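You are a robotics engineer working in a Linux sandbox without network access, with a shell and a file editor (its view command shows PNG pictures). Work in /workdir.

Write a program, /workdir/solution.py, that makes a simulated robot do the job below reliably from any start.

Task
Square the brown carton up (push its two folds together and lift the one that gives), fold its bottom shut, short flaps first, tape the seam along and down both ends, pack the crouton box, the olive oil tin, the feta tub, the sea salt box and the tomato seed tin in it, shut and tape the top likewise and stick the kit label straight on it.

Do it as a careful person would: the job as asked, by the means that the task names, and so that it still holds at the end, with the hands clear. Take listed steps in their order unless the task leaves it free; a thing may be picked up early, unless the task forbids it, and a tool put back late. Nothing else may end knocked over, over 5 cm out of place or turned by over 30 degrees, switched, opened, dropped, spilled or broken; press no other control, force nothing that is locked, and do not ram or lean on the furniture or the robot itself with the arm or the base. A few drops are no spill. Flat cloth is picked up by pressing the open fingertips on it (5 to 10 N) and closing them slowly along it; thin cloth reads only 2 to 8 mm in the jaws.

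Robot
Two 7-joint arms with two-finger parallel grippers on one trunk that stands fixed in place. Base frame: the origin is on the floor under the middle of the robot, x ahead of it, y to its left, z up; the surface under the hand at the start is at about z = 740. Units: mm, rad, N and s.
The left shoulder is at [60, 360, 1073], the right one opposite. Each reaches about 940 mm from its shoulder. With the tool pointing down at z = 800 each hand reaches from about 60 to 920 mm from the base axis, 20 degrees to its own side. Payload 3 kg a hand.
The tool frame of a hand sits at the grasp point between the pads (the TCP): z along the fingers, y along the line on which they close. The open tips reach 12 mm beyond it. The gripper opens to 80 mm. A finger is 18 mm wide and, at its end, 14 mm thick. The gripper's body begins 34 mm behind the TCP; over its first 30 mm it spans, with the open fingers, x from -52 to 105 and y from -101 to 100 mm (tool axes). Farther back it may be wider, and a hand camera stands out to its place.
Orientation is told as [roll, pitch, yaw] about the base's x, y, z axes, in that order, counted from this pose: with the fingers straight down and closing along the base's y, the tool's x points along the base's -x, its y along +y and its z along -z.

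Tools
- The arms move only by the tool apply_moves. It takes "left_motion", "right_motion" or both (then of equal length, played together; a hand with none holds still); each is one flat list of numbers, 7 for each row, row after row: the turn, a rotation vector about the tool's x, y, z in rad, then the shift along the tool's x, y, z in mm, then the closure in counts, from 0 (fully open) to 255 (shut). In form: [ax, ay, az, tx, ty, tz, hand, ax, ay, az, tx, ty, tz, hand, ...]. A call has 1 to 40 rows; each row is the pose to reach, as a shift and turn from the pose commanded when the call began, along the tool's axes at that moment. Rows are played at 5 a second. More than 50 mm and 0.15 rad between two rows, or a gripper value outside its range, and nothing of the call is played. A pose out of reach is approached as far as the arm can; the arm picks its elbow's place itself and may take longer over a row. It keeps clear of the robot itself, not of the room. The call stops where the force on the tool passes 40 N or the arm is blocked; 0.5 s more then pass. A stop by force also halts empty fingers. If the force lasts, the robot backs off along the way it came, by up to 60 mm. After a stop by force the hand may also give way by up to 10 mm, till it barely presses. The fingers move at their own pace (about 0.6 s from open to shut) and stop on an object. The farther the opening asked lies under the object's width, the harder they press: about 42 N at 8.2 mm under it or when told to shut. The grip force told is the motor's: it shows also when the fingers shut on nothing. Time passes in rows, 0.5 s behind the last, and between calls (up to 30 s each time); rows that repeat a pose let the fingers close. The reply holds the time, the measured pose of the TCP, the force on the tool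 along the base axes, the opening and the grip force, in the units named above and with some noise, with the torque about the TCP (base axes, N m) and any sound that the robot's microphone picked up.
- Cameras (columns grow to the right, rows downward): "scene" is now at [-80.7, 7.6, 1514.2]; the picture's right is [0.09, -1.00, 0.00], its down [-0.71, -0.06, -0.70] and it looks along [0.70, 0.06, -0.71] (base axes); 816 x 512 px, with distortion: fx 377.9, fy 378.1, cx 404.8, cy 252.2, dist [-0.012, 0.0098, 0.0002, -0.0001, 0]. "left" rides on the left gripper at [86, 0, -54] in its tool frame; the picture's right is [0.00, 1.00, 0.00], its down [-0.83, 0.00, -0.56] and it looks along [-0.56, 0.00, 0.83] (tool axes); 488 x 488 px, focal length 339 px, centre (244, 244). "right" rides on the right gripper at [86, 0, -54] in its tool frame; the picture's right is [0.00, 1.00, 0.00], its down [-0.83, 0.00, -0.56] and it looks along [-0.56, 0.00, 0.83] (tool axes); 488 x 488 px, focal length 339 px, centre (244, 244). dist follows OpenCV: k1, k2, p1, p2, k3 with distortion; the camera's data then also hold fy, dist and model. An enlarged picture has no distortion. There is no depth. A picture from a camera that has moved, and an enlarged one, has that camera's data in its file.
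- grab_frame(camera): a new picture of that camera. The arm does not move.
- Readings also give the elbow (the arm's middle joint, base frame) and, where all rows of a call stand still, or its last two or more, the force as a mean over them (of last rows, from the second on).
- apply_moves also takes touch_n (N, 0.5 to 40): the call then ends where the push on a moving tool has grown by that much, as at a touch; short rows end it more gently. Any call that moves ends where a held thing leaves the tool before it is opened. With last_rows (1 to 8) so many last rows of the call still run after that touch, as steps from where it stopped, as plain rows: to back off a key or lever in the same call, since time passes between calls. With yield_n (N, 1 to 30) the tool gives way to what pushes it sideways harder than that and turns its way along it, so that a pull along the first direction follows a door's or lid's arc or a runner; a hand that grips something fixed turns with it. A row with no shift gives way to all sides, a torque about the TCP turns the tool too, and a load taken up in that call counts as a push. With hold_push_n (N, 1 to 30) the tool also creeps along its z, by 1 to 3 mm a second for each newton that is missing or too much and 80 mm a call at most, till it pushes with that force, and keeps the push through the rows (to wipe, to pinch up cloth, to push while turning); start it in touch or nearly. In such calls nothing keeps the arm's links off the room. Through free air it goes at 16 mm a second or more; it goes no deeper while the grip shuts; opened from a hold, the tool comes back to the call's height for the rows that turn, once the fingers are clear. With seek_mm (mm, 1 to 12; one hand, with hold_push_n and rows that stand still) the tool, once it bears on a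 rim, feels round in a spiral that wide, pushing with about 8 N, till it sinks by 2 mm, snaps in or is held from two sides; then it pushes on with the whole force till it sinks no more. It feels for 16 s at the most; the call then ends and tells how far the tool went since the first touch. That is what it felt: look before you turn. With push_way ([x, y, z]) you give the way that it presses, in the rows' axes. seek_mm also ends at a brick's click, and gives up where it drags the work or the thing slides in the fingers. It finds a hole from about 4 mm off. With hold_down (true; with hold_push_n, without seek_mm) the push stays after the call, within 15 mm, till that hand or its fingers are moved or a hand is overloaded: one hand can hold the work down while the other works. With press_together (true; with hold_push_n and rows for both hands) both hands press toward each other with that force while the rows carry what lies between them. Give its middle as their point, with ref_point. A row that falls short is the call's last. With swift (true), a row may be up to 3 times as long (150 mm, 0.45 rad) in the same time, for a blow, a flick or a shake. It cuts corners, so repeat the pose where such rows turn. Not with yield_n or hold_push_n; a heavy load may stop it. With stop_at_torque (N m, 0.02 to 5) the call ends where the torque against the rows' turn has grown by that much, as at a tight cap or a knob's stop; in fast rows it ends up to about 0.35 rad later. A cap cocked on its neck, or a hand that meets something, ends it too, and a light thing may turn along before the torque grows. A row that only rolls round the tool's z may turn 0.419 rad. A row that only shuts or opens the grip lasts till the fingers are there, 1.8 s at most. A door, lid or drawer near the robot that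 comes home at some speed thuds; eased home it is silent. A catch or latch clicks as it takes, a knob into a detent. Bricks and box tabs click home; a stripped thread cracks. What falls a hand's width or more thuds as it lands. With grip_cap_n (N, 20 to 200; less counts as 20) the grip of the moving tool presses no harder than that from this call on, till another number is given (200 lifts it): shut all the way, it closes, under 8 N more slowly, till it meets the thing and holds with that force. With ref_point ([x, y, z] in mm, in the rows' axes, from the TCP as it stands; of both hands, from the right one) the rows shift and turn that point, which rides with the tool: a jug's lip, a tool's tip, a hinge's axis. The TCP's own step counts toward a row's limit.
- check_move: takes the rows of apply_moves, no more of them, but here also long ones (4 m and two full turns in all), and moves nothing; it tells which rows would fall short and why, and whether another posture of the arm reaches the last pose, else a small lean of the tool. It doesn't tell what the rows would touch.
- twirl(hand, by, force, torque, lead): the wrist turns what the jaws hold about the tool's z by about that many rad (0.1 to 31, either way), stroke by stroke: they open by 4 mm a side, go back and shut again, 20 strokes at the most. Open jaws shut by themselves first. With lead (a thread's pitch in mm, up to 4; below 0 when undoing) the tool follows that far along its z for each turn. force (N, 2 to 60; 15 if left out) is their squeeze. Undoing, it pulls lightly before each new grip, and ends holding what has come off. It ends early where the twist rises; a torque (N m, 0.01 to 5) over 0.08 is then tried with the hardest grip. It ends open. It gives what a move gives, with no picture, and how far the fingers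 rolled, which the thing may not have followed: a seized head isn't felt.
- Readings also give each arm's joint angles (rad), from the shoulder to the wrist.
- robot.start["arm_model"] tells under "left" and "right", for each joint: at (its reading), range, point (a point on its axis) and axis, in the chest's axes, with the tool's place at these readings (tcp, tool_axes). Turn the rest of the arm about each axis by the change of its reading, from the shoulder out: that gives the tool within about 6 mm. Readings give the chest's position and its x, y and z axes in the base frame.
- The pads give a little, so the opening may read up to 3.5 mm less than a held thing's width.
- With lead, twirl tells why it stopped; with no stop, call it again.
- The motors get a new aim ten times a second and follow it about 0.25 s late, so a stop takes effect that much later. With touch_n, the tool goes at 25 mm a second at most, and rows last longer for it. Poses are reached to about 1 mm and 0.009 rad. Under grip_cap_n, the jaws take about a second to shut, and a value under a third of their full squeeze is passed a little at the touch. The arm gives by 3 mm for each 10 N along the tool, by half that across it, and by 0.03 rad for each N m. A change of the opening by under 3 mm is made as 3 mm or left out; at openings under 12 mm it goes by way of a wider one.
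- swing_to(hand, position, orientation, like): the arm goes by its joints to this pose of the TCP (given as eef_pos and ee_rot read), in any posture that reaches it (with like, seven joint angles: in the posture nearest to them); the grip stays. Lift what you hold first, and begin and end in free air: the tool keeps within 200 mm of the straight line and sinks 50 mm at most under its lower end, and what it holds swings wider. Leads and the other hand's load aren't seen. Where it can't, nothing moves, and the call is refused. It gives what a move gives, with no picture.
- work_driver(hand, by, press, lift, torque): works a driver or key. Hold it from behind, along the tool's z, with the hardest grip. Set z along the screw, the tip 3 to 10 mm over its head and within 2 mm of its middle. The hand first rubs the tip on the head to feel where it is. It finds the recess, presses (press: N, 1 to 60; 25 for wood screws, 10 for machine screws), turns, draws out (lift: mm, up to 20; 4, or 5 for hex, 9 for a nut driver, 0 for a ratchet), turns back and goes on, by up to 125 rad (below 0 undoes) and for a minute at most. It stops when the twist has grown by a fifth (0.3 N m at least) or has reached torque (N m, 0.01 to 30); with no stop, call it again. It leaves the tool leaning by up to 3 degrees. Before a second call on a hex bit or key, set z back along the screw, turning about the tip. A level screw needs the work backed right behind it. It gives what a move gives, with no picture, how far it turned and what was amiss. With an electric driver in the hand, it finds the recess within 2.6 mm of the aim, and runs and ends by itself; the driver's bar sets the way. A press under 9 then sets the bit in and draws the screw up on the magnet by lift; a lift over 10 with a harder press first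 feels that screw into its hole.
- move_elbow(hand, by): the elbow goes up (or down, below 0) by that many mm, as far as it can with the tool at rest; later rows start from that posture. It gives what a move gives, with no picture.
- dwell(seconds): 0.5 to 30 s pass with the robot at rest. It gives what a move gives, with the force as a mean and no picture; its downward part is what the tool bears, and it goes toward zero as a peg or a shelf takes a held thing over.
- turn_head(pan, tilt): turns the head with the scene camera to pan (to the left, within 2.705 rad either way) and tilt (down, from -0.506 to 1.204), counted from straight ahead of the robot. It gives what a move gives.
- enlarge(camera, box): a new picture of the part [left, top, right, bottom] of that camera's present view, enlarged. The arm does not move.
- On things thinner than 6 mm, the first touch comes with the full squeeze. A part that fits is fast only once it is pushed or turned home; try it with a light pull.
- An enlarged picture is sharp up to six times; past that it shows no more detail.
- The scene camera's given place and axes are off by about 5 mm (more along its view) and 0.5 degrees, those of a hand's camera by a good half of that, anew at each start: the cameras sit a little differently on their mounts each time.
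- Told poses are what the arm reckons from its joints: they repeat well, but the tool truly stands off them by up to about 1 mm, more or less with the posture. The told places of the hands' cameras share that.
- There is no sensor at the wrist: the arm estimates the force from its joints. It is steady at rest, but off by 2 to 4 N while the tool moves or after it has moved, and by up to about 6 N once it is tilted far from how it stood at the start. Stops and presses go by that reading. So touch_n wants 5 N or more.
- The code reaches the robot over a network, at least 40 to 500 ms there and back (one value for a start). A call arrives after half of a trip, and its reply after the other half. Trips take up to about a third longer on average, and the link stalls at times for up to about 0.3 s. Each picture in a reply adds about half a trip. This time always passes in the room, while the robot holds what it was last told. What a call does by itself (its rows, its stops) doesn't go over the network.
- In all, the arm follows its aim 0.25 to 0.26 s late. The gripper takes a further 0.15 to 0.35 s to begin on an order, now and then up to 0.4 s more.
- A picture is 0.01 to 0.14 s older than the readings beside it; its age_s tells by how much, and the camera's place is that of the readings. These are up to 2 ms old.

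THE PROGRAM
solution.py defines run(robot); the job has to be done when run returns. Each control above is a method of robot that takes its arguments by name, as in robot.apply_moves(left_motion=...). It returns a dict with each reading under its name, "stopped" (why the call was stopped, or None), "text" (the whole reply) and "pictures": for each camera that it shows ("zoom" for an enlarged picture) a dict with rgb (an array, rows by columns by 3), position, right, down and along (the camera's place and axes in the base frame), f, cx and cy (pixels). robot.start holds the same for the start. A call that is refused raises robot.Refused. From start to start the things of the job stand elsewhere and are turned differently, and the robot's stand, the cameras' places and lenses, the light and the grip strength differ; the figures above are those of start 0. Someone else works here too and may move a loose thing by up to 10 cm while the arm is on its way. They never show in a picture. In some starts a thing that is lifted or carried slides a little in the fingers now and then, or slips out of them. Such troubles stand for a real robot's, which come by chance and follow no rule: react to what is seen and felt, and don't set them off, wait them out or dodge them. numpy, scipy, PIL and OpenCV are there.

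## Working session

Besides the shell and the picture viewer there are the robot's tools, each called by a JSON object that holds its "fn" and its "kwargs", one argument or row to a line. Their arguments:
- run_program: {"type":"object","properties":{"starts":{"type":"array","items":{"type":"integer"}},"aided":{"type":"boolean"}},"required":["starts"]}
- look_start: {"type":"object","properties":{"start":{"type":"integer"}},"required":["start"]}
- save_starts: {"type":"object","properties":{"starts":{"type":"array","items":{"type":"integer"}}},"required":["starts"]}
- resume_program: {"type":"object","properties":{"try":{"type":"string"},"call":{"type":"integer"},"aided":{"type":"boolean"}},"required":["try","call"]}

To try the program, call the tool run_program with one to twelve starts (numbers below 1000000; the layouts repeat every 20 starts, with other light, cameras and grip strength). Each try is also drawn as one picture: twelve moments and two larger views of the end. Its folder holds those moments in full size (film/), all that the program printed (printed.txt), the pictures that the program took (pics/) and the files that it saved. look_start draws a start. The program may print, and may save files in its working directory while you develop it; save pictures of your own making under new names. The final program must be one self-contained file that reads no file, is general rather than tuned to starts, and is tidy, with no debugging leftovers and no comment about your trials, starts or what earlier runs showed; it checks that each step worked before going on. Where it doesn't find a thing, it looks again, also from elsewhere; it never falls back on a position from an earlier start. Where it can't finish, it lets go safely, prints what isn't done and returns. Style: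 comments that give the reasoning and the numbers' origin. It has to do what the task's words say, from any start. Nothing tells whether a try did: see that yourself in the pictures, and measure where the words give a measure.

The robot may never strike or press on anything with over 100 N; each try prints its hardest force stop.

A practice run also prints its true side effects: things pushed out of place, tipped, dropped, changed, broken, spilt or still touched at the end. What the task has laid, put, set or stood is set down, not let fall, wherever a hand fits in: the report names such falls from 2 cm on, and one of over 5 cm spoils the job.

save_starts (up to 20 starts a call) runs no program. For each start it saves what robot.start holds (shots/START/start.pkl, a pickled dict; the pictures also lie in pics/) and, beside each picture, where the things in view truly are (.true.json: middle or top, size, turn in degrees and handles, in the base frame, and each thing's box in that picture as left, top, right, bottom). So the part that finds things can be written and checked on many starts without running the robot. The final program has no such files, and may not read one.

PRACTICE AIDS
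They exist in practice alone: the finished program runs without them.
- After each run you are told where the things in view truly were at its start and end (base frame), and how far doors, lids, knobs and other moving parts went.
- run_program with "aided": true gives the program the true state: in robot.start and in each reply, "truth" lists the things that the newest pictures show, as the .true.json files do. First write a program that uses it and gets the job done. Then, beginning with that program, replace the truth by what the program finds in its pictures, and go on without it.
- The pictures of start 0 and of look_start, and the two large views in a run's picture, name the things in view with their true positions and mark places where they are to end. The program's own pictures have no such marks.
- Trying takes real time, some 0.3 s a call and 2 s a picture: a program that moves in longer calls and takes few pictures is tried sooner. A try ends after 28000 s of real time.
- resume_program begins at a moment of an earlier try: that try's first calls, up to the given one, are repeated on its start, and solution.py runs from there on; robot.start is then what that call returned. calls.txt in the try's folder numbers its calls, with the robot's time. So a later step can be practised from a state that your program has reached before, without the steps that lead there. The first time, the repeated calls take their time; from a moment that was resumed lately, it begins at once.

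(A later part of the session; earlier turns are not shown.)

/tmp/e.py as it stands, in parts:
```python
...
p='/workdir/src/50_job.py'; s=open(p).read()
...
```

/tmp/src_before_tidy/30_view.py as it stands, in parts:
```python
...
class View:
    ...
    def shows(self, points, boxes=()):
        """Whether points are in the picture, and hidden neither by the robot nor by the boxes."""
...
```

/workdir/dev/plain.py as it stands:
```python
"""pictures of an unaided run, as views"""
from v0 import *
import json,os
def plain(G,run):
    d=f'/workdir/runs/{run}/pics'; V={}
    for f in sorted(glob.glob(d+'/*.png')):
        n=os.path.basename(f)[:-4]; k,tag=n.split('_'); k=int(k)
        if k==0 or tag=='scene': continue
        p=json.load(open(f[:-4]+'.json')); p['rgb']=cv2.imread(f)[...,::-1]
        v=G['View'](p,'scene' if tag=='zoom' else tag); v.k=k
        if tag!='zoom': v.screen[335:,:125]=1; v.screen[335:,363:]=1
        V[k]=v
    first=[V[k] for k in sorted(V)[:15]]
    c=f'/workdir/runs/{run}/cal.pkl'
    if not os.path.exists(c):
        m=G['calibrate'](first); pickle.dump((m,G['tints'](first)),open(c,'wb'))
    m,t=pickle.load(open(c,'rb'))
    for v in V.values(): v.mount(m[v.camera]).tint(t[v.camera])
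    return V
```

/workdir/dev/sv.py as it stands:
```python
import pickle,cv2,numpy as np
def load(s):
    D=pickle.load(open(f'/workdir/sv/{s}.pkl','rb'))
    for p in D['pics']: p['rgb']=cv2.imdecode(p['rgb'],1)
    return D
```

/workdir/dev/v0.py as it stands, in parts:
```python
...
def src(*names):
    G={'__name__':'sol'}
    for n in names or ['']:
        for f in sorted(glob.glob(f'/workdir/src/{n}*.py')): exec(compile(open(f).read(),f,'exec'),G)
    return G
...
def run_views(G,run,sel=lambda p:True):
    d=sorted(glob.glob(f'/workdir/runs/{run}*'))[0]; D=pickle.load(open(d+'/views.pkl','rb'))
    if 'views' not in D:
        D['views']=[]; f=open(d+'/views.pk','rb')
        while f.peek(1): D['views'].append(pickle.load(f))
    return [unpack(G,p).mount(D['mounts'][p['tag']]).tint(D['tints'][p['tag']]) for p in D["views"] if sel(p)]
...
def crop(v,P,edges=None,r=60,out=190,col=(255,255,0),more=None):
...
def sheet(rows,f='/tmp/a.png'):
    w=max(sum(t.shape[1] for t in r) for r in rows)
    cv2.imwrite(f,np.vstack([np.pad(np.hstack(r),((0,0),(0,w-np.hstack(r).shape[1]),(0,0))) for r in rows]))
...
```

View /workdir/runs/115_start128/film.png

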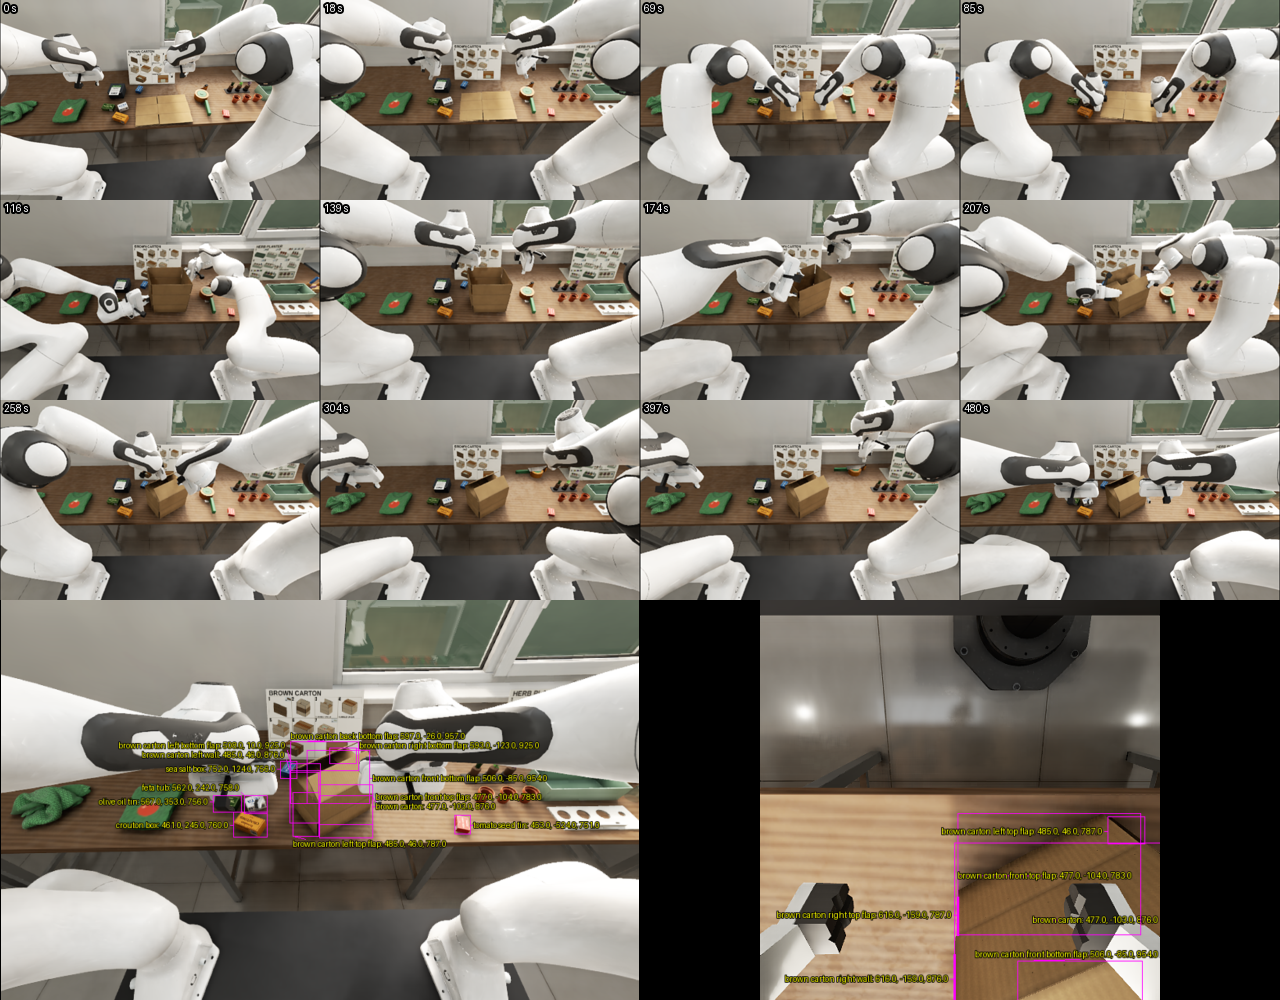

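```bash
cd /workdir && cat dev/v0.py dev/fcases.py; sed -n '/^GUN_GRIP\|^def gun_boxes/,$p' src/40_steps.py | head -5; grep -n "^def \|^class " src/35_find.py src/40_steps.py src/45_plan.py src/32_fit.py
```

```text
import sys,time,pickle,glob,numpy as np,cv2
sys.path.insert(0,'/workdir/dev')
from sv import load
def src(*names):
    G={'__name__':'sol'}
    for n in names or ['']:
        for f in sorted(glob.glob(f'/workdir/src/{n}*.py')): exec(compile(open(f).read(),f,'exec'),G)
    return G
TR=pickle.load(open('/workdir/sv/truths.pkl','rb'))
def unpack(G,p):
    p=dict(p); p['rgb']=cv2.imdecode(p['rgb'],1)[...,::-1]; v=G['View'](p,p['tag']); v.screen=cv2.imdecode(p["screen"],0); v.info=p; return v
def views(G,s,cal=True):
    P=load(s)['pics'][1:]; E=pickle.load(open('/workdir/sv/cal.pkl','rb'))[s]
    V=[G['View'](p,p['tag'] if p['tag'] in ('left','right') else 'scene') for p in P]
    for v in V:
        v.mount(E[v.camera])
        if v.camera!='scene': v.screen[335:,:125]=1; v.screen[335:,363:]=1
    t=G['tints'](V); G['TINT']=t
    return [v.tint(t[v.camera]) for v in V]
def flat_truth(T):
    t=T['brown carton']; a=np.radians(t['yaw']); return np.array(t['centre'][:2])+85*np.array([np.cos(a),np.sin(a)]),t['yaw']+90
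def run_views(G,run,sel=lambda p:True):
    d=sorted(glob.glob(f'/workdir/runs/{run}*'))[0]; D=pickle.load(open(d+'/views.pkl','rb'))
    if 'views' not in D:
        D['views']=[]; f=open(d+'/views.pk','rb')
        while f.peek(1): D['views'].append(pickle.load(f))
    return [unpack(G,p).mount(D['mounts'][p['tag']]).tint(D['tints'][p['tag']]) for p in D["views"] if sel(p)]
def carton_of(G,v):
    k=v.info['carton']; return G['Carton'](k['xy'],k['yaw'],k['bottom_up'],k['skew'],k['flaps'],k.get('taped',False))
def show(G,v,c=None,h=300,E=None,P=()):
    im=masked(v)
    if E is None: E,P=(c or carton_of(G,v)).outline()
    for e in E:
        p=np.linspace(e[0],e[1],12); p=p[v.shows(p,P)]
        for u in v.project(p): cv2.circle(im,(int(u[0]*8-4),int(u[1]*8-4)),10,(255,255,0),-1,cv2.LINE_AA,3)
    return fitw(im,h)
def crop(v,P,edges=None,r=60,out=190,col=(255,255,0),more=None):
    uv=v.project(P); k=r*v.f/np.linalg.norm(P-v.eye); z=out/(2*k)
    M=np.array([[z,0,out/2-z*(uv[0]-.5)-.5],[0,z,out/2-z*(uv[1]-.5)-.5]]); im=cv2.warpAffine(masked(v),M,(out,out),flags=cv2.INTER_CUBIC)
    for E,c in ((edges,col),(more,(255,0,255))):
        if E is not None:
            for e in E:
                p=e[0]+(e[1]-e[0])*np.linspace(0,1,max(2,int(np.linalg.norm(e[1]-e[0])*out/r/16)))[:,None]
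                for u in (v.project(p)-uv)*z+out/2-.5: cv2.circle(im,(int(round(u[0]*8)),int(round(u[1]*8))),6,c,-1,cv2.LINE_AA,3)
    return im
def masked(v):
    im=v.rgb[...,::-1].copy(); m=v.screen.astype(np.uint8); im[cv2.dilate(m,np.ones((3,3)))>m]=(0,0,255); return im
def sheet(rows,f='/tmp/a.png'):
    w=max(sum(t.shape[1] for t in r) for r in rows)
    cv2.imwrite(f,np.vstack([np.pad(np.hstack(r),((0,0),(0,w-np.hstack(r).shape[1]),(0,0))) for r in rows]))
def fitw(im,h): return cv2.resize(im,(im.shape[1]*h//im.shape[0],h),interpolation=cv2.INTER_AREA)
from fallen_test import *
import re
def tposes(T):
    "candidate true poses from the centre, the handle and the tilt"
    c,h=np.array(T['centre'],float),np.array(T['handles'][0],float); a=np.array([-92.5,-16.8,0]); out=[]
    R0=Rotation.align_vectors([h-c],[a])[0].as_matrix()
    for r in np.arange(0,360,1.):
        F=R0@rotmat(unit(a)*np.radians(r)); o=c-F@(-141.5,49.5,0)
        yaw=np.degrees(np.arctan2(F[1,0],F[0,0])); tilt=np.degrees(np.arccos(F[2,2]))
        out.append((abs(tilt-T['tilt'])+abs(wrap(yaw-T['yaw']))+0.3*max(0,TABLE-(o+GUN_EDGES@F.T)[...,2].min()),r,(o,F)))
    return min(out)[2]
def parts(views,gun,others):
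    o,F=gun; pp=lambda p:o+np.array(p,float)@F.T
    handle=pp(HANDLE.at(np.outer(np.linspace(-58,44,8),X))); tape=pp(ring((*ROLL,0),47,12)[:7,0])
    return 'hand %.2f orange %.2f L %.2f'%(mean_of_views(views,handle,mint,others).mean(),mean_of_views(views,tape,lambda v,p:colour(v,p,30,16,.25),others).mean(),gun_likeness(views,o[None],F[None],others)[0])
GUN_GRIP = (np.array([-176, 32.7, 5.0]), ry(-25) @ DOWN @ rz(180), 22)


def gun_at(pose, grip):
    """The gun's origin and axes, from the pose of the hand and its grip."""
src/35_find.py:17:def near(xy, reach):
src/35_find.py:21:def line(*points):
src/35_find.py:26:def ring(centre, radius, count):
src/35_find.py:32:def oblong(cells, middle, size):
src/35_find.py:36:def match(layers, grid, reach, yaws, count=3):
src/35_find.py:58:def best_fit(model, places, spread, views, others, least, turns=(0,), pitch=7.0):
src/35_find.py:73:def good_model(size, foot):
src/35_find.py:83:def find_good(name, views, area, others=(), floor=TABLE):
src/35_find.py:131:def flat_block(flat):
src/35_find.py:135:def card(view, points):
src/35_find.py:140:def find_flat(views, area, others=()):
src/35_find.py:167:def gun_boxes(origin, frame):
src/35_find.py:171:def on_table(xy, frame):
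src/35_find.py:176:def mint(view, points):
src/35_find.py:181:def lies_flat(gun):
src/35_find.py:185:def gun_middle(gun):
src/35_find.py:189:def gun_likeness(views, origins, frames, others=()):
src/35_find.py:209:def gun_turned(gun, roll, pitch=0, yaw=0):
src/35_find.py:215:def fit_gun(gun, views, others, spread=(4, 4, 3, 5, 3, 3)):
src/35_find.py:230:def gun_guesses(views, area, others, step=8.0):
src/35_find.py:270:def find_fallen_gun(views, area, others=()):
src/35_find.py:286:def find_gun(views, area, others=()):
src/35_find.py:310:def find_label(views, area, others=()):
src/35_find.py:320:def label_boxes(label):
src/35_find.py:326:def find_front(views, others):
src/35_find.py:336:def leaflet_box(x):
src/35_find.py:342:def find_leaflet(views, front):
src/35_find.py:356:def find_clutter(views, known, front):
src/40_steps.py:17:def tip_on(point, normal, r, opening):
src/40_steps.py:26:def placed(step, origin, frame):
src/40_steps.py:30:def pair(steps):
src/40_steps.py:35:def leaning(side, lean):
src/40_steps.py:45:def folds(flat, angle, gap=0, up=0):
src/40_steps.py:67:def tube_grip(centre, frame, gap, lean=78):
src/40_steps.py:77:def tube_turn(xy, yaw):
src/40_steps.py:82:def tube_release(xy, yaw):
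src/40_steps.py:88:def erecting(flat, tube):
src/40_steps.py:94:class Carton:
src/40_steps.py:215:def find_carton(views, guess, others, spread):
src/40_steps.py:231:def search_carton(views, guess, others, spread, reach, turn):
src/40_steps.py:245:def taped_share(views, c):
src/40_steps.py:267:def wall_grip(centre, yaw, roll, gap, tilt=None):
src/40_steps.py:277:def turn_over(start, goal, height, gap=-3.3):
src/40_steps.py:291:def gun_at(pose, grip):
src/40_steps.py:297:def find_gun_grip(views, pose, guess):
src/40_steps.py:318:def label_grip(label, opening):
src/45_plan.py:10:def underside(steps, boxes=()):
src/45_plan.py:17:def spread_out(points, places):
src/45_plan.py:22:def grid_of(xs, ys, yaws):
src/45_plan.py:26:def margin(boxes=(), other=None, **paths):
src/45_plan.py:32:def within_reach(step, hand):
src/45_plan.py:39:def erecting_margin(flat, tube):
src/45_plan.py:45:def taping_margin(c):
src/45_plan.py:57:def packing_margin(c):
src/45_plan.py:63:def turning_margin(start, goal, height):
src/45_plan.py:67:def carton_zone(bottom_up, height):
src/45_plan.py:74:def grasp(box, turned):
src/45_plan.py:79:def gap_to(blocks, *steps):
src/45_plan.py:84:def graspable(box, blocks):
src/45_plan.py:88:class Choice:
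src/45_plan.py:95:class Room:
src/32_fit.py:3:def colour(view, points, hue, width, pale=0.2):
src/32_fit.py:9:def whiteness(view, points, dark=0.45):
src/32_fit.py:14:def mean_of_views(views, points, measure, boxes=()):
src/32_fit.py:25:def fit(model, guess, spread, views, others=(), pitch=7.0, rounds=(1, 0.3, 0.1)):
```

```bash
cd /workdir && sed -n 150,308p src/35_find.py; cat src/32_fit.py | head -24; cat dev/fallen_test.py | head -40
```

```text
# handle to the roller, y toward the roll and the blade, z up from the plate.
GUN_LEVEL = TABLE + 29
ROLL = np.array([-105, 60.0])
HANDLE = Box((-230.5, 32.7, 0), np.eye(3), (129, 21, 30))
PLATE = np.array([(x, y, -29) for x, y in ((-180, 71), (-73, 71), (5, 2), (-1, -7), (-42, 4), (-180, 17), (-180, 71))])
GUN_TOP = np.concatenate([ring((*ROLL, 24.5), 37, 16), ring((*ROLL, 24.5), 54.3, 20), ring((0, 0, 26), 12.4, 8),
                          HANDLE.edges(False)])
GUN_BODY = np.concatenate([ring((*ROLL, z), radius, 18) for z in (-24.5, 24.5) for radius in (37, 54.3)]
                          + [ring((*ROLL, 29), 14, 8), ring((0, 0, 26), 12.4, 8), line(*PLATE)])
GUN_EDGES = np.concatenate([GUN_BODY, HANDLE.edges()])
GUN_BOXES = [Box((*ROLL, 0), rz(a), (101, 42, 50)) for a in (0, 45, 90, 135)] + [
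    Box((*ROLL, 0), np.eye(3), (28, 28, 58)), HANDLE,
    Box((-35, 15, 0), rz(-20), (100, 36, 54)), Box((-126, 44, -27), np.eye(3), (108, 54, 4)),
    Box((-107, 25, -27), rz(-5.6), (142, 30, 4)), Box((-61, 38, -27), rz(-42), (60, 34, 4))]
GUN_BALLS = np.array([[0, 0, 0, 35], [*ROLL, 0, 62], [-50, 25, 0, 45], [-220, 33, 0, 25], [-275, 33, 0, 25]])


def gun_boxes(origin, frame):
    return [Box(origin + frame @ b.centre, frame @ b.axes, 2 * b.half) for b in GUN_BOXES]


def on_table(xy, frame):
    """The gun's origin and axes with its handle over xy and its body on the table."""
    return np.r_[xy - (frame @ HANDLE.centre)[:2], TABLE - (GUN_BODY @ frame[2]).min()], frame


def mint(view, points):
    """The green of the gun's hub and handle."""
    return colour(view, points, 142, 36, 0.1)


def lies_flat(gun):
    return gun[1][2, 2] > cos(8)


def gun_middle(gun):
    return gun[0] + gun[1] @ (-140, 45, 0)


def gun_likeness(views, origins, frames, others=()):
    """0 to 1: the handle is green and the tape orange; one side shows the green hub, the other the grey plate."""
    def placed_points(points):
        return origins[:, None] + np.array(points, float) @ np.swapaxes(frames, 1, 2)

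    handle = placed_points(HANDLE.at(np.outer(np.linspace(-58, 44, 8), X)))
    hub, tape = placed_points(ring((*ROLL, 25), 26, 8)[:, 0]), placed_points(ring((*ROLL, 0), 47, 12)[:7, 0])
    plate = placed_points([(x, y, -29) for x in (-170, -130, -85) for y in (25, 62)] + [(-55, 30, -29), (-25, 13, -29)])
    total, count = np.zeros((2, len(origins)))
    for v in views:
        facing = (unit(v.eye - hub.mean(1)) * frames[:, :, 2]).sum(1)[:, None]
        for points, weight, looks in ((hub, facing, mint(v, hub)), (plate, -facing, whiteness(v, plate, 0.1))):
            weight = np.maximum(weight - 0.4, 0) * v.shows(points, others)  # seen aslant, the plate mirrors the wood
            total, count = total + (weight * looks).sum(1), count + weight.sum(1)
    orange = mean_of_views(views, tape, lambda v, p: colour(v, p, 30, 16, 0.25), others).mean(1)
    # A falling gun can push away what seems to hide it.
    green = np.maximum(mean_of_views(views, handle, mint, others), mean_of_views(views, handle, mint)).mean(1)
    return green * (0.3 + 0.7 * (total + 1.4) / (count + 2)) * np.minimum(1, 0.4 + 2 * orange)


def gun_turned(gun, roll, pitch=0, yaw=0):
    """The gun turned about its own axes through the handle's front end."""
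    frame = gun[1] @ rx(roll) @ ry(pitch) @ rz(yaw)
    return gun[0] + (gun[1] - frame) @ HANDLE.at(64 * X), frame


def fit_gun(gun, views, others, spread=(4, 4, 3, 5, 3, 3)):
    """Shift and turn the gun till it fits; gives its origin and axes, and how well it fits."""
    def moved(x):
        origin, frame = gun_turned(gun, *x[3:])
        return origin + x[:3], frame

    def model(x):
        origin, frame = moved(x)
        return origin + GUN_EDGES @ frame.T, gun_boxes(origin, frame)

    x, quality = fit(model, np.zeros(6), spread, views, others)
    origin, frame = moved(x)
    return (origin, frame), quality * min(1, gun_likeness(views, origin[None], frame[None], others)[0] / 0.7)


def gun_guesses(views, area, others, step=8.0):
    """Ways for the gun to lie, the likeliest first: a green bar leads to a lump on the table that is no wood."""
    def mean(volume, middles, points):
        cells = np.rint((middles[:, None] + points - grid[0, 0, 0]) / step).astype(int)
        return volume.flat[np.ravel_multi_index(cells.T[[2, 0, 1]], volume.shape, 'clip')].mean(0)

    def no_wood(view, points):
        return np.maximum(colour(view, points, 30, 16, 0.55), whiteness(view, points, 0.1))

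    grid = np.array([plane_grid(*area, step, TABLE + z) for z in np.arange(-40, 230, step)])
    green = mean_of_views(views, grid, mint, others)
    lump = np.minimum(1, green + mean_of_views(views, grid, no_wood, others))
    middles = grid[(green > 0.45) & (grid[..., 2] < TABLE + 190)]
    middles = middles[::1 + len(middles) // 4000]
    bar = np.outer(np.linspace(-54, 42, 5), X)
    beside = np.concatenate([bar[::2] + by for by in (34 * Y, -34 * Y, 38 * Z, -38 * Z)])
    body = np.r_[ring((*ROLL, 0), 38, 7)[:, 0], [(-50, 25, 0), (-25, 12, 0)]] - HANDLE.centre
    guesses = []
    for yaw, pitch in itertools.product(range(0, 360, 8), range(-40, 71, 10)):
        way = rz(yaw) @ ry(pitch)
        worth = mean(green, middles, bar @ way.T) - mean(green, middles, beside @ way.T)
        bars, worth = middles[worth > 0.3], worth[worth > 0.3]
        for roll in range(0, 360, 30) if len(bars) else ():
            frame = way @ rx(roll)
            afloat = bars[:, 2] - TABLE + ((GUN_BODY - HANDLE.centre) @ frame[2]).min()
            score = worth * mean(lump, bars, body @ frame.T) / (1 + (afloat / 25) ** 2)
            guesses += [(score[i], bars[i], frame) for i in np.argsort(-score)[:3]]
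    if not guesses:
        return
    score, middles, frames = map(np.array, zip(*guesses))
    origins = middles - frames @ HANDLE.centre
    score *= gun_likeness(views, origins, frames, others) / (1 + ((middles[:, 2] - GUN_LEVEL) / 300) ** 2)
    for part in (middles, gun_middle((origins, frames))):  # what few pictures show is little to go by
        score *= np.minimum(sum(v.shows(part) for v in views) + 0.5, 3) / 3 * (part[:, 0] < area[1])
    while score.max() > 0.03:
        i = score.argmax()
        yield (origins[i], frames[i]), score[i]
        score[(norm(origins - origins[i]) < 70) & ((frames * frames[i]).sum((1, 2)) > 1 + 2 * cos(40))] = 0


def find_fallen_gun(views, area, others=()):
    """The origin and axes of a gun that may lie on its edge or its back, or lean on something; or None."""
    def refit(fits, count, spread):
        return [fit_gun(gun, views, others, spread) for gun, _ in sorted(fits, key=lambda f: -f[1])[:count]]

    fits = refit(itertools.islice(gun_guesses(views, area, others), 20), 20, (7, 7, 6, 9, 4, 4))
    # The handle alone fits however the gun is rolled about it.
    fits += [fit_gun(gun_turned(gun, roll), views, others, (5, 5, 5, 9, 3, 3))
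             for gun, _ in refit(fits, 1, (4, 4, 3, 5, 3, 3)) for roll in range(0, 360, 24)]
    for count, scale in ((8, 1.7), (4, 1.7), (2, 1.2), (2, 0.7)):
        fits = refit(fits, count, scale * np.array((4, 4, 3, 4, 3, 3)))
    if DEBUG: DEBUG.append(fits)  # DEV
    gun, quality = max(fits, key=lambda f: f[1], default=(None, 0))
    return gun if quality > 0.42 and sum(v.shows(gun_middle(gun)) for v in views) > 1 else None


def find_gun(views, area, others=()):
    """The origin and axes of the gun as it lies on its plate, or None."""
    grid = plane_grid(*area, 4.0, GUN_LEVEL + 20)
    image = mean_of_views(views, grid, mint, others)
    layers = [(image, lambda c: norm(c) - 37), (image, lambda c: oblong(c, HANDLE.centre[:2] - ROLL, (129, 22)))]

    def origin(x):
        return np.array([x[0], x[1], GUN_LEVEL]) - rz(x[2]) @ [*ROLL, 0]

    def model(x):
        o, frame = origin(x), rz(x[2])
        return o + GUN_TOP @ frame.T, [Box(o + frame @ HANDLE.centre, frame, 2 * HANDLE.half)]

    x = best_fit(model, match(layers, grid, 200, np.arange(-180, 180, 5), 2), (4, 4, 3), views, others, 0.45)[0]
    return None if x is None else (origin(x), rz(x[2]))


# The label lies on its feeder, x from its free end to its green band; the feeder's middle is 26 mm
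# along x from the label's.
LABEL_LEVEL = TABLE + 75
LABEL_EDGES = np.concatenate([line((35, 38.5, 0), (-57.5, 38.5, 0), (-57.5, -38.5, 0), (35, -38.5, 0), (35, 38.5, 0)),
                              line((35, 38.5, 0), (57.5, 38.5, 0), (57.5, -38.5, 0), (35, -38.5, 0))])



def colour(view, points, hue, width, pale=0.2):
    """0 to 1: how well the picture has this hue at the points. Glare only takes saturation away."""
    h, s, _ = view.hsv(points)
    return np.clip(2 - 2 * np.abs(wrap(h - hue)) / width, 0, 1) * np.clip(s / pale - 0.5, 0, 1)


def whiteness(view, points, dark=0.45):
    _, s, v = view.hsv(points)
    return np.clip(2.5 - s / 0.1, 0, 1) * np.clip((v - dark) / 0.2, 0, 1)


def mean_of_views(views, points, measure, boxes=()):
    """Mean of measure(view, points) over the pictures that show each point; 0 where none does."""
    total, count = np.zeros((2,) + points.shape[:-1], np.float32)
    for v in views:
        seen = v.shows(points, boxes)
        if seen.any():
            total[seen] += measure(v, points[seen])
            count += seen
    return total / np.maximum(count, 1)


from plain import *
from ck import job_of
MAIN=__name__=='__main__'; G=src(); globals().update(G)
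def err(g,t): return '%3.0f/%3.0f(%d,%d)'%(norm(g[0]+g[1]@(-141.5,49.5,0)-t['centre']),norm(g[0]+g[1]@(-234,32.7,0)-t['handles'][0]) if 'handles' in t else -1,*Rotation.from_matrix(g[1]).as_euler('xyz',degrees=True)[:2])
def test(run,V,others,T=None):
    T=T or V[-1].info['truth']['green tape gun']; DEBUG[:]=[0]; t=time.time()
    g=find_fallen_gun(V,WHOLE_TABLE,others); F=sorted(DEBUG[-1],key=lambda f:-f[1]); DEBUG.clear()
    print(run,len(V),'%.0fs'%(time.time()-t),' '.join('%.2f:%s L%.2f'%(q,err(g,T),gun_likeness(V,g[0][None],g[1][None],others)[0]) for g,q in F[:4]),flush=True)
    return F[0][0]
if MAIN:
    V=plain(G,'104_start111'); T=dict(centre=(481,-418,773))
    for ks in ([219,220,221,222,223],[234,235,236,237,238,244,245],[234,235,236,237,238,244,245,250,251,259,260]): g=test('111',[V[k] for k in ks],(),T)
    g,q=fit_gun(g,[V[227],V[228]],()); print('  refit %.2f'%q,err(g,T))
    V=plain(G,'104_start112'); T=dict(centre=(880,-316,785))
    for ks in (range(228,233),range(245,250)): g=test('112',[V[k] for k in ks],(),T); print(g[0]+g[1]@(-141.5,49.5,0))
    g,q=fit_gun(g,[V[237],V[238]],()); print('  refit %.2f'%q,err(g,T))
    for run,c,d,st in (('090_start53',349,999,'tape_bottom'),('090_start53',184,189,'tape_bottom'),('089_start53',181,999,'tape_bottom'),('084_start53',193,999,'tape_bottom'),('077_start15',189,999,'tape_bottom')):
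        V=run_views(G,run,lambda p:c<p["call"]<=d); job,_=job_of(G,run,st); o=job.blocks('tape gun')
        for n in sorted({5,9,len(V)}):
            if n<=len(V): g=test(run,V[:n],o)
        if d==189:
            W=run_views(G,run,lambda p:p['call']==193); g,q=fit_gun(g,W,o); print('  refit %.2f'%q,err(g,W[0].info['truth']['green tape gun']))
    run='092_start53'; job,_=job_of(G,run,'tape_bottom'); o=job.blocks('tape gun')
    for a,b in ((222,226),(238,242),(254,258),(254,270),(254,299)):
        g=test(run,run_views(G,run,lambda p:a<p["call"]<=b),o)
        for c in (230,246):
            W=run_views(G,run,lambda p:p['call'] in (c,c+1)); 
            for w in (W[:1],W): g2,q=fit_gun(g,w,o); print('   refit %.2f'%q,err(g2,W[0].info['truth']['green tape gun']),end='')
        print()
```

```bash
cd /workdir && cat > x/g128.py <<'E'
from v0 import *
G=src(); V=run_views(G,'115_start128',lambda p:p['call']>166)
for v in V: print(v.info['call'],v.camera,np.round(v.eye),'green tape gun' in v.info['new'] and [v.info['truth']['green tape gun'][k] for k in ('centre','yaw','tilt')])
P=np.array([930,-400,790.])
ims=[crop(v,P,r=230,out=250) for v in V if v.shows(P[None],[]).any()]
print(len(ims)); ims=ims[:20]
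sheet([ims[i:i+5] for i in range(0,len(ims),5)])
E
./py x/g128.py 2>&1 | tail -62
```

```text
181 scene [ -75.    3. 1515.] False
182 scene [ -75.    3. 1515.] False
183 scene [ -75.    3. 1515.] False
184 left [ 296.  541. 1152.] False
185 right [ 294. -540. 1153.] False
188 scene [ -75.    3. 1515.] False
193 scene [ -75.    3. 1515.] False
194 scene [ -75.    3. 1515.] False
195 scene [ -75.    3. 1515.] False
196 left [ 347.  320. 1205.] False
197 right [ 345. -320. 1208.] False
200 scene [ -75.    3. 1515.] False
205 scene [ -75.    3. 1515.] False
206 scene [ -75.    3. 1515.] False
207 scene [ -75.    3. 1515.] False
208 left [ 383.  521. 1092.] False
209 right [ 381. -521. 1093.] False
212 scene [ -75.    3. 1515.] False
217 scene [ -75.    3. 1515.] False
218 scene [ -75.    3. 1515.] False
219 scene [ -75.    3. 1515.] False
220 left [ 577.  472. 1172.] False
221 right [ 577. -475. 1174.] False
224 scene [ -75.    3. 1515.] False
231 scene [ -75.    3. 1515.] False
232 scene [ -75.    3. 1515.] False
233 scene [ -75.    3. 1515.] False
234 left [ 365.  336. 1052.] False
235 right [ 365. -334. 1054.] False
239 scene [ -75.    3. 1515.] False
246 scene [ -75.    3. 1515.] False
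247 scene [ -75.    3. 1515.] False
248 scene [ -75.    3. 1515.] False
249 left [ 622.  352. 1126.] False
250 right [ 622. -352. 1130.] False
254 scene [ -75.    3. 1515.] False
260 scene [ -75.    3. 1515.] False
261 scene [ -75.    3. 1515.] False
262 scene [ -75.    3. 1515.] False
263 left [ 273.  201. 1092.] False
264 right [ 272. -200. 1094.] False
20
```

View /tmp/a.png

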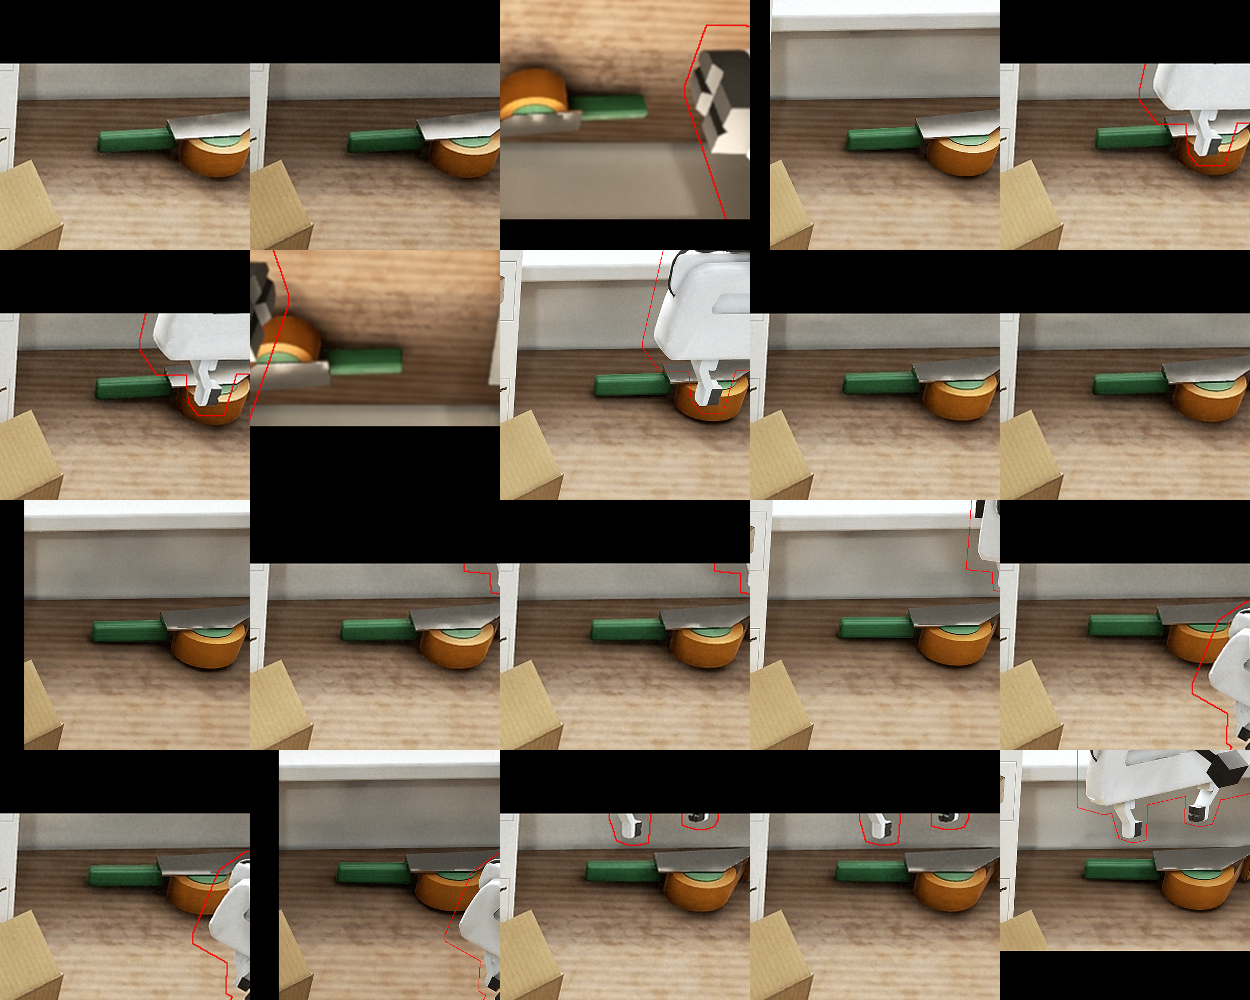

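```bash
cd /workdir && cat src/45_plan.py
```

```text
# ---------------------------------------------------------------------------------------------
# Choosing where to work

ROOM_NEEDED = 14  # between a hand and a thing: twice what the pictures and the arm may be off
WRIST_SKIN = np.array([(48 * cos(a), 48 * sin(a), z) for a in range(0, 360, 20) for z in range(-240, -110, 20)])


def underside(steps, boxes=()):
    """The lowest points, one for each 8 mm square, of the hands at the steps and of the blocks."""
    p = np.concatenate([np.r_[hand_points(s), s[0] + WRIST_SKIN @ s[1].T] for s in steps] + [skin(b) for b in boxes])
    p = p[p[:, 2].argsort()]
    return p[np.unique((p[:, :2] / 8).round(), axis=0, return_index=True)[1]]


def spread_out(points, places):
    """Points given about the origin, at each of the places (x, y, yaw)."""
    return points @ np.swapaxes(rz(places[:, 2]), 1, 2) + np.c_[places[:, :2], 0 * places[:, 2]][:, None]


def grid_of(xs, ys, yaws):
    return np.array(list(itertools.product(xs, ys, yaws)), float)


def margin(boxes=(), other=None, **paths):
    """The least margin of the arms along their paths, each in its best posture."""
    return min(follow(filled([path], 80, 0.3)[0], hand, boxes, other)[1].max(initial=-1)
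               for hand, path in paths.items())


def within_reach(step, hand):
    """The step, drawn toward the shoulder as far as the arm needs."""
    toward = (MIRROR[hand] @ SHOULDER - step[0]) * (1, 1, 0)
    steps = (shifted(step, part * toward) for part in np.arange(0, 0.4, 0.06))
    return next((s for s in steps if margin(**{hand: [s]}) > 0), step)


def erecting_margin(flat, tube):
    """Opening the tube and standing it on end are one long way; on the whole of it a joint may get to its limit."""
    way = erecting(flat, tube)
    return min(margin(**pair(way[:4])), margin(**pair(way[4:])), margin(**pair(way)) + 0.15)


def taping_margin(c):
    """The margin of the arms in taping. It is least where they cross, as the tape goes down the left end."""
    run = [placed(GUN_GRIP, *c.gun(*way)) for way in TAPE_WAY]
    first, worst, _ = follow(filled([run], 80, 0.3)[0], 'right')
    if worst.max(initial=-1) < 0:
        return -1
    crossing = follow(filled([run[:7]], 80, 0.3)[0], 'right')[2][posture_worth(first, worst).argmax()]
    # The robot keeps its arms some 8 mm further apart than their balls are.
    holding = margin((), all_balls(crossing, 'right', NO_LOAD), left=[c.steadying(70), c.steadying(-8)])
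    return min(worst.max(), holding - 0.08)


def packing_margin(c):
    """The margin of the arms in the open carton. At best the wrist clears its flaps by 5 mm."""
    paths = {'left': c.reaching_in(LOWEST, 1) + c.reaching_in(LOWEST, -1)[2:], 'right': c.reaching_in(LOWEST, 0)}
    return min(margin(**paths), 4 * margin(c.outline()[1], **paths))


def turning_margin(start, goal, height):
    return margin(**pair(turn_over(Carton(start[:2], start[2], True), Carton(goal[:2], goal[2], False), height)))


def carton_zone(bottom_up, height):
    """The room for the carton and its flaps and, given their height, for the hands that turn it over."""
    hands = [] if height is None else [s for gap in (0, 20) for s in (
        wall_grip(Z * height, 0, 0, gap) if bottom_up else wall_grip(Z * (2 * TABLE + 190 - height), 0, 180, gap))]
    return underside(hands, [standing((0, 0), 0, (200, 262, 10)), standing((0, 0), 0, (310, 250, 10), TABLE + 180)])


def grasp(box, turned):
    """Jaws from above across one of the goods, with 7 mm to spare on each side and their tips 17 mm down it."""
    return box.at((0, 0, box.half[2] - 5)), box.axes @ rz(turned) @ DOWN, min(80, 2 * box.half[1] + 14)


def gap_to(blocks, *steps):
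    points = np.concatenate([hand_points(s) for s in steps])
    return min(box.distance(points).min() for box in blocks)


def graspable(box, blocks):
    return max(gap_to(blocks, grasp(box, turned)) for turned in (0, 180)) >= 7


class Choice:
    """A place with its cost, the goods that are in the way there, and the room that is needed."""

    def __init__(self, place, cost, hinder, zone):
        self.place, self.cost, self.hinder, self.zone = place, cost, hinder, zone


class Room:
    """What stands on the table, as lists of blocks by name, and the choice of places between it."""

    def __init__(self, things, front):
        self.things, self.front = things, front

    def without(self, *names):
        return Room({name: boxes for name, boxes in self.things.items() if name not in names}, self.front)

    def blocks(self):
        return [box for boxes in self.things.values() for box in boxes]

    def wall(self):
        """The wall is 700 mm behind the table's front edge, and a sill stands out from it."""
        return standing((self.front + 735, 0), 0, (200, 3000, 900), TABLE + 110)

    def gap(self, points):
        return min(box.distance(points).min() for box in self.blocks())

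    def crowding(self, points, places, need=ROOM_NEEDED):
        """For each thing, by how much it is too near to the points at each of the places."""
        short = {}
        for name, boxes in self.things.items():
            gap = np.full(len(places), float(need))
            for box in boxes:
                low = points[points[:, 2] < box.corners()[:, 2].max() + need]
                if len(low):
                    close = np.flatnonzero(norm(places[:, :2] - box.centre[:2])
                                           < norm(low[:, :2]).max() + norm(box.half) + need)
                    for i in np.array_split(close, len(close) // 100 + 1):
                        gap[i] = np.minimum(gap[i], box.distance(spread_out(low, places[i])).min(1, initial=need))
            short[name] = need - gap
        return short

    def sweeping(self, size, start, places):
        """Like crowding, for a block that is slid to the places. It may stay as near as it lies now."""
        rim = skin(standing((0, 0), 0, size))
        rim = rim[(oblong(rim[:, :2], 0, size[:2]) > -1) & (rim[:, 2] > TABLE + size[2] - 1)]
        rim[:, 2] = TABLE + 10
        now = self.crowding(rim, start[None], 8)
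        along = [self.crowding(rim, start + (places - start) * part, 8) for part in (0.2, 0.4, 0.7, 1)]
        return {name: 6 * np.maximum(0, np.max([a[name] for a in along], 0) - now[name] - 1) for name in now}

    def overhang(self, places, size):
        """The cost of standing with a footprint of this size within 15 mm of the table's edge."""
        depth = size[0] / 2 * np.abs(cos(places[:, 2])) + size[1] / 2 * np.abs(sin(places[:, 2]))
        return 20 * np.maximum(0, self.front + 15 + depth - places[:, 0])

    def choose(self, places, cost, zone, margin_at, *more):
        """The cheapest place. Too little room costs, and so does a margin in the joints under 0.2 rad.

        To set one of the goods aside costs 100, or 200 if it is hard to get at. more: further results of crowding.
        """
        short = self.crowding(zone, places)
        for name, s in itertools.chain(*(m.items() for m in more)):
            short[name] = np.maximum(short[name], s)
        for name, s in short.items():
            if name in GOODS:
                handy = graspable(self.things[name][0], self.without(name).blocks())
                cost = cost + np.where(s > 3, 100 if handy else 200, 10 * s)
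            else:
                cost = cost + 15 * s + 3 * s * s
        best, least = None, np.inf
        for i in np.argsort(cost)[:150]:
            if cost[i] >= least:
                break
            strain = np.interp(margin_at(places[i]), (-1, 0, 0.1, 0.2), (3000, 400, 60, 0))
            least, best = min((least, best), (cost[i] + strain, i))
        return Choice(places[best], least, {name for name in short if name in GOODS and short[name][best] > 3},
                      spread_out(zone, places[best:best + 1])[0])

    def for_squaring(self, flat):
        """Where to square the carton, which can be slid there."""
        places = np.r_[[flat], flat * (1, 1, 0) + grid_of(range(-200, 61, 20), range(-120, 221, 20),
                                                          np.unique([-8, 0, 8, round(flat[2])]))]
        way = norm((places - flat) * (1, 1, 2))
        steps = [s for angle in (2, 20, 55, 75, 100, 126) for s in folds((0, 0, 0), angle)] + folds((0, 0, 0), 2, gap=9)
        choice = self.choose(places, 0.3 * way + 30 * (way > 0) + self.overhang(places, (130, 413)), underside(steps),
                             lambda p: erecting_margin(p, (590, 0, 25)),
                             self.sweeping((275, 413, 13), flat, places))
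        choice.zone = np.concatenate([choice.zone] + [skin(flat_block(p)) for p in np.linspace(flat, choice.place, 4)])
        return choice

    def hemming(self, places):
        """Like crowding, for the goods that could not be grasped beside the upright carton."""
        def gap(points):
            return block.distance((points - places[:, None] * (1, 1, 0)) @ rz(places[:, 2])).min(1)

        block, fixed, short = Carton((0, 0), 0, False).block(), self.without(*GOODS).blocks(), {}
        for name in GOODS.keys() & self.things.keys():
            box = self.things[name][0]
            free = [gap(underside([step])) > ROOM_NEEDED for step in (grasp(box, 0), grasp(box, 180))
                    if gap_to(fixed, step) > 7]
            short[name] = 10.0 * ~np.any(free + [gap(box.centre) > 190], 0)  # further off, it can be drawn out
        return short

    def for_work(self, bottom_up, height=None, landing=None):
        """Where the carton is to be folded and taped. Bottom up, it is also taken from there to its landing."""
        places, c = grid_of(range(490, 691, 20), range(-160, 121, 20), range(10, 36, 5)), Carton((0, 0), 0, bottom_up)
        # By the time that the top is shut the goods are inside, and for the tape the gun is in the hand.
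        guns = [c.gun(*way) for way in TAPE_WAY]
        more = [self.without(*GOODS).crowding(underside(c.folding(1) + c.folding(-1) + [c.push(1, 0, 30)]), places),
                self.without('tape gun', *GOODS).crowding(
                    underside([placed(GUN_GRIP, *g) for g in guns], [b for g in guns for b in gun_boxes(*g)]), places),
                {} if bottom_up else self.hemming(places)]

        def margin_at(p):
            there = Carton(p[:2], p[2], bottom_up)
            return min(taping_margin(there), margin(**{h: there.folding(SIDE[h]) for h in HANDS}),
                       turning_margin(p, landing, height) if bottom_up else packing_margin(there))

        # The arms have most freedom with the carton about here.
        cost = norm((places - (595, -10, 22)) * (0.25, 0.2, 1.5)) + self.overhang(places, (2 * FLANK, 2 * END))
        choice = self.choose(places, cost, carton_zone(bottom_up, height), margin_at, *more)
        if not bottom_up:  # what is set aside must leave room for the hand beside the carton
            choice.zone = skin(standing(choice.place, choice.place[2], (2 * FLANK + 140, 2 * END + 140, 1)))
        return choice

    def for_turning(self, start=None):
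        """The grip's height; the places from and to which the carton is turned over, and where it is then packed."""
        packing, options = self.for_work(False), []
        room = self.without(*packing.hinder)
        places = np.r_[[packing.place], grid_of(range(410, 691, 20), range(-160, 161, 20), range(-10, 36, 5))]
        way = norm((places - packing.place) * (1, 1, 2))
        cost = 0.2 * way + 40 * (way > 0) + self.overhang(places, (2 * FLANK, 2 * END))
        carrying = room.sweeping((2 * FLANK, 2 * END, 100), packing.place, places)
        for height in (850, 865, 880):
            landing = room.choose(places, cost, carton_zone(False, height),
                                  lambda p: turning_margin(p if start is None else start, p, height), carrying)
            left = room.without(*landing.hinder)
            before = (left.for_work(True, height, landing.place) if start is None
                      else left.choose(start[None], np.zeros(1), carton_zone(True, height), lambda p: 1))
            options.append((height, before, landing, packing))
        return min(options, key=lambda o: o[1].cost + o[2].cost)

    def for_tube(self, flat, goal):
        """Where to stand the tube on end, before it is squared and carried to its goal."""
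        places = goal * (1, 1, 0) + grid_of(range(-80, 81, 20), range(-100, 101, 20), range(20, 51, 10))
        zone = underside([s for steps in tube_release((0, 0), 0) for s in steps],
                         [standing((0, 0), -44, (200, 300, 10)), standing((0, 0), -64, (130, 385, 10))])
        cost = norm((places - np.r_[goal[:2], 45]) * (0.2, 0.2, 1)) + self.overhang(places - (0, 0, 44), (200, 300))
        return self.choose(places, cost, zone, lambda p: erecting_margin(flat, p))

    def for_good(self, box, hand, clutter, zones=(), sliding=False):
        """One of the goods at a place where the hand can grasp it, clear of the clutter and of the zones."""
        start = np.r_[box.centre[:2], box.yaw()]
        if sliding:
            places = start + grid_of(range(-120, 121, 15), range(-120, 121, 15), [0])
        else:
            places = grid_of(np.arange(self.front + 60, 850, 25), SIDE[hand] * np.arange(-100, 580, 25),
                             start[2] + np.arange(-60, 91, 30))
        own = standing((0, 0), 0, 2 * box.half)
        short = [self.crowding(underside([grasp(own, turned)], [own]), places) for turned in (0, 180)]
        cost = 50 * np.minimum(*[sum(s.values()) for s in short]) + norm((places - start) * (1, 1, 0.3))
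        if sliding:
            cost += 20 * sum(self.sweeping(2 * box.half, start, places).values())
        rim = spread_out(own.corners()[::2], places)
        rim = np.concatenate([rim, (rim + rim[:, [1, 3, 0, 2]]) / 2], 1)[..., :2]
        taken = np.concatenate([clutter, *zones])
        cost += 100 * np.maximum(0, 35 - cKDTree(taken[taken[:, 2] < TABLE + 60][:, :2]).query(rim)[0].min(1))
        # The clutter may be tall enough to meet the hand, which reaches well 360 to 700 mm from its shoulder.
        cost += 4 * np.maximum(0, 130 - cKDTree(clutter[:, :2]).query(places[:, :2])[0])
        cost += 10 * np.maximum(0, np.abs(norm(places[:, :2] - (MIRROR[hand] @ SHOULDER)[:2]) - 530) - 170)
        best = places[(cost + self.overhang(places, 2 * box.half + 30)).argmin()]
        return standing(best, best[2], 2 * box.half)
```

```bash
cd /workdir && cat dev/plain.py; awk '$1>233{printf "%s:%s ", $1, substr($4,1,2)}' runs/113_start128/calls.txt | cut -c1-2600; cat > x/g128b.py <<'E'
from plain import *
G=src(); V=plain(G,'113_start128'); print(len(V))
P=np.array([800,-250,790.])
idx=[i for i,v in enumerate(V) if i>200 and v.camera=='scene' and v.shows(P[None],[]).any()]
print(idx)
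E
./py x/g128b.py
```

```text
"""pictures of an unaided run, as views"""
from v0 import *
import json,os
def plain(G,run):
    d=f'/workdir/runs/{run}/pics'; V={}
    for f in sorted(glob.glob(d+'/*.png')):
        n=os.path.basename(f)[:-4]; k,tag=n.split('_'); k=int(k)
        if k==0 or tag=='scene': continue
        p=json.load(open(f[:-4]+'.json')); p['rgb']=cv2.imread(f)[...,::-1]
        v=G['View'](p,'scene' if tag=='zoom' else tag); v.k=k
        if tag!='zoom': v.screen[335:,:125]=1; v.screen[335:,363:]=1
        V[k]=v
    first=[V[k] for k in sorted(V)[:15]]
    c=f'/workdir/runs/{run}/cal.pkl'
    if not os.path.exists(c):
        m=G['calibrate'](first); pickle.dump((m,G['tints'](first)),open(c,'wb'))
    m,t=pickle.load(open(c,'rb'))
    for v in V.values(): v.mount(m[v.camera]).tint(t[v.camera])
    return V
234:dw 235:ap 236:sw 237:ap 238:sw 239:sw 240:sw 241:ap 242:sw 243:ap 244:sw 245:ap 246:en 247:en 248:en 249:gr 250:gr 251:sw 252:ap 253:en 254:sw 255:sw 256:ap 257:gr 258:sw 259:sw 260:ap 261:gr 262:sw 263:sw 264:ap 265:gr 266:sw 267:sw 268:ap 269:gr 270:sw 271:sw 272:sw 273:ap 274:ap 275:ap 276:ap 277:ap 278:ap 279:ap 280:ap 281:ap 282:sw 283:ap 284:sw 285:sw 286:ap 287:sw 288:ap 289:sw 290:ap 291:en 292:en 293:en 294:gr 295:gr 296:sw 297:ap 298:en 299:sw 300:sw 301:ap 302:gr 303:sw 304:sw 305:ap 306:gr 307:sw 308:sw 309:ap 310:gr 311:sw 312:sw 313:ap 314:gr 315:sw 316:ap 317:sw 318:sw 319:ap 320:en 321:en 322:en 323:gr 324:gr 325:sw 326:ap 327:en 328:sw 329:ap 330:sw 331:ap 332:en 333:en 334:en 335:gr 336:gr 337:sw 338:ap 339:en 340:sw 341:sw 342:ap 343:gr 344:sw 345:sw 346:ap 347:gr 348:sw 349:sw 350:ap 351:gr 352:sw 353:sw 354:ap 355:gr 356:sw 357:sw 358:sw 359:ap 360:ap 361:ap 362:ap 363:ap 364:ap 365:ap 366:ap 367:ap 368:ap 369:sw 370:ap 371:sw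 372:ap 373:sw 374:ap 375:sw 376:ap 377:en 378:en 379:en 380:gr 381:gr 382:sw 383:ap 384:en 385:sw 386:sw 387:ap 388:gr 389:sw 390:sw 391:ap 392:gr 393:sw 394:sw 395:ap 396:gr 397:sw 398:sw 399:ap 400:gr 401:sw 402:ap 403:sw 404:sw 405:ap 406:en 407:en 408:en 409:gr 410:gr 411:sw 412:ap 413:en 414:sw 415:ap 416:sw 417:ap 418:en 419:en 420:en 421:gr 422:gr 423:sw 424:ap 425:en 426:sw 427:sw 428:ap 429:gr 430:sw 431:sw 432:ap 433:gr 434:sw 435:sw 436:ap 437:gr 438:sw 439:sw 440:ap 441:gr 442:sw 443:ap 444:sw 445:sw 446:sw 447:ap 448:en 449:en 450:en 451:gr 452:gr 453:sw 454:ap 455:en 456:sw 457:sw 458:ap 459:sw 460:sw 461:ap 462:en 463:en 464:en 465:gr 466:gr 467:sw 468:sw 469:ap 470:en 471:sw 472:sw 473:ap 474:sw 475:sw 476:ap 477:en 478:en 479:en 480:gr 481:gr 482:sw 483:sw 484:ap 485:en 486:sw 487:sw 488:sw 489:ap 490:gr 491:sw 492:sw 493:ap 494:gr 495:sw 496:sw 497:ap 498:gr 499:sw 500:sw 501:ap 502:gr 503:sw 504:sw 505:ap 506:sw 507:ap 508:sw 509:ap 510:en 511:en 512:en 513:gr 514:gr 515:dw 516:ap 517:ap 518:ap 519:ap 520:sw 521:ap 522:sw 523:ap 
124
[]
```

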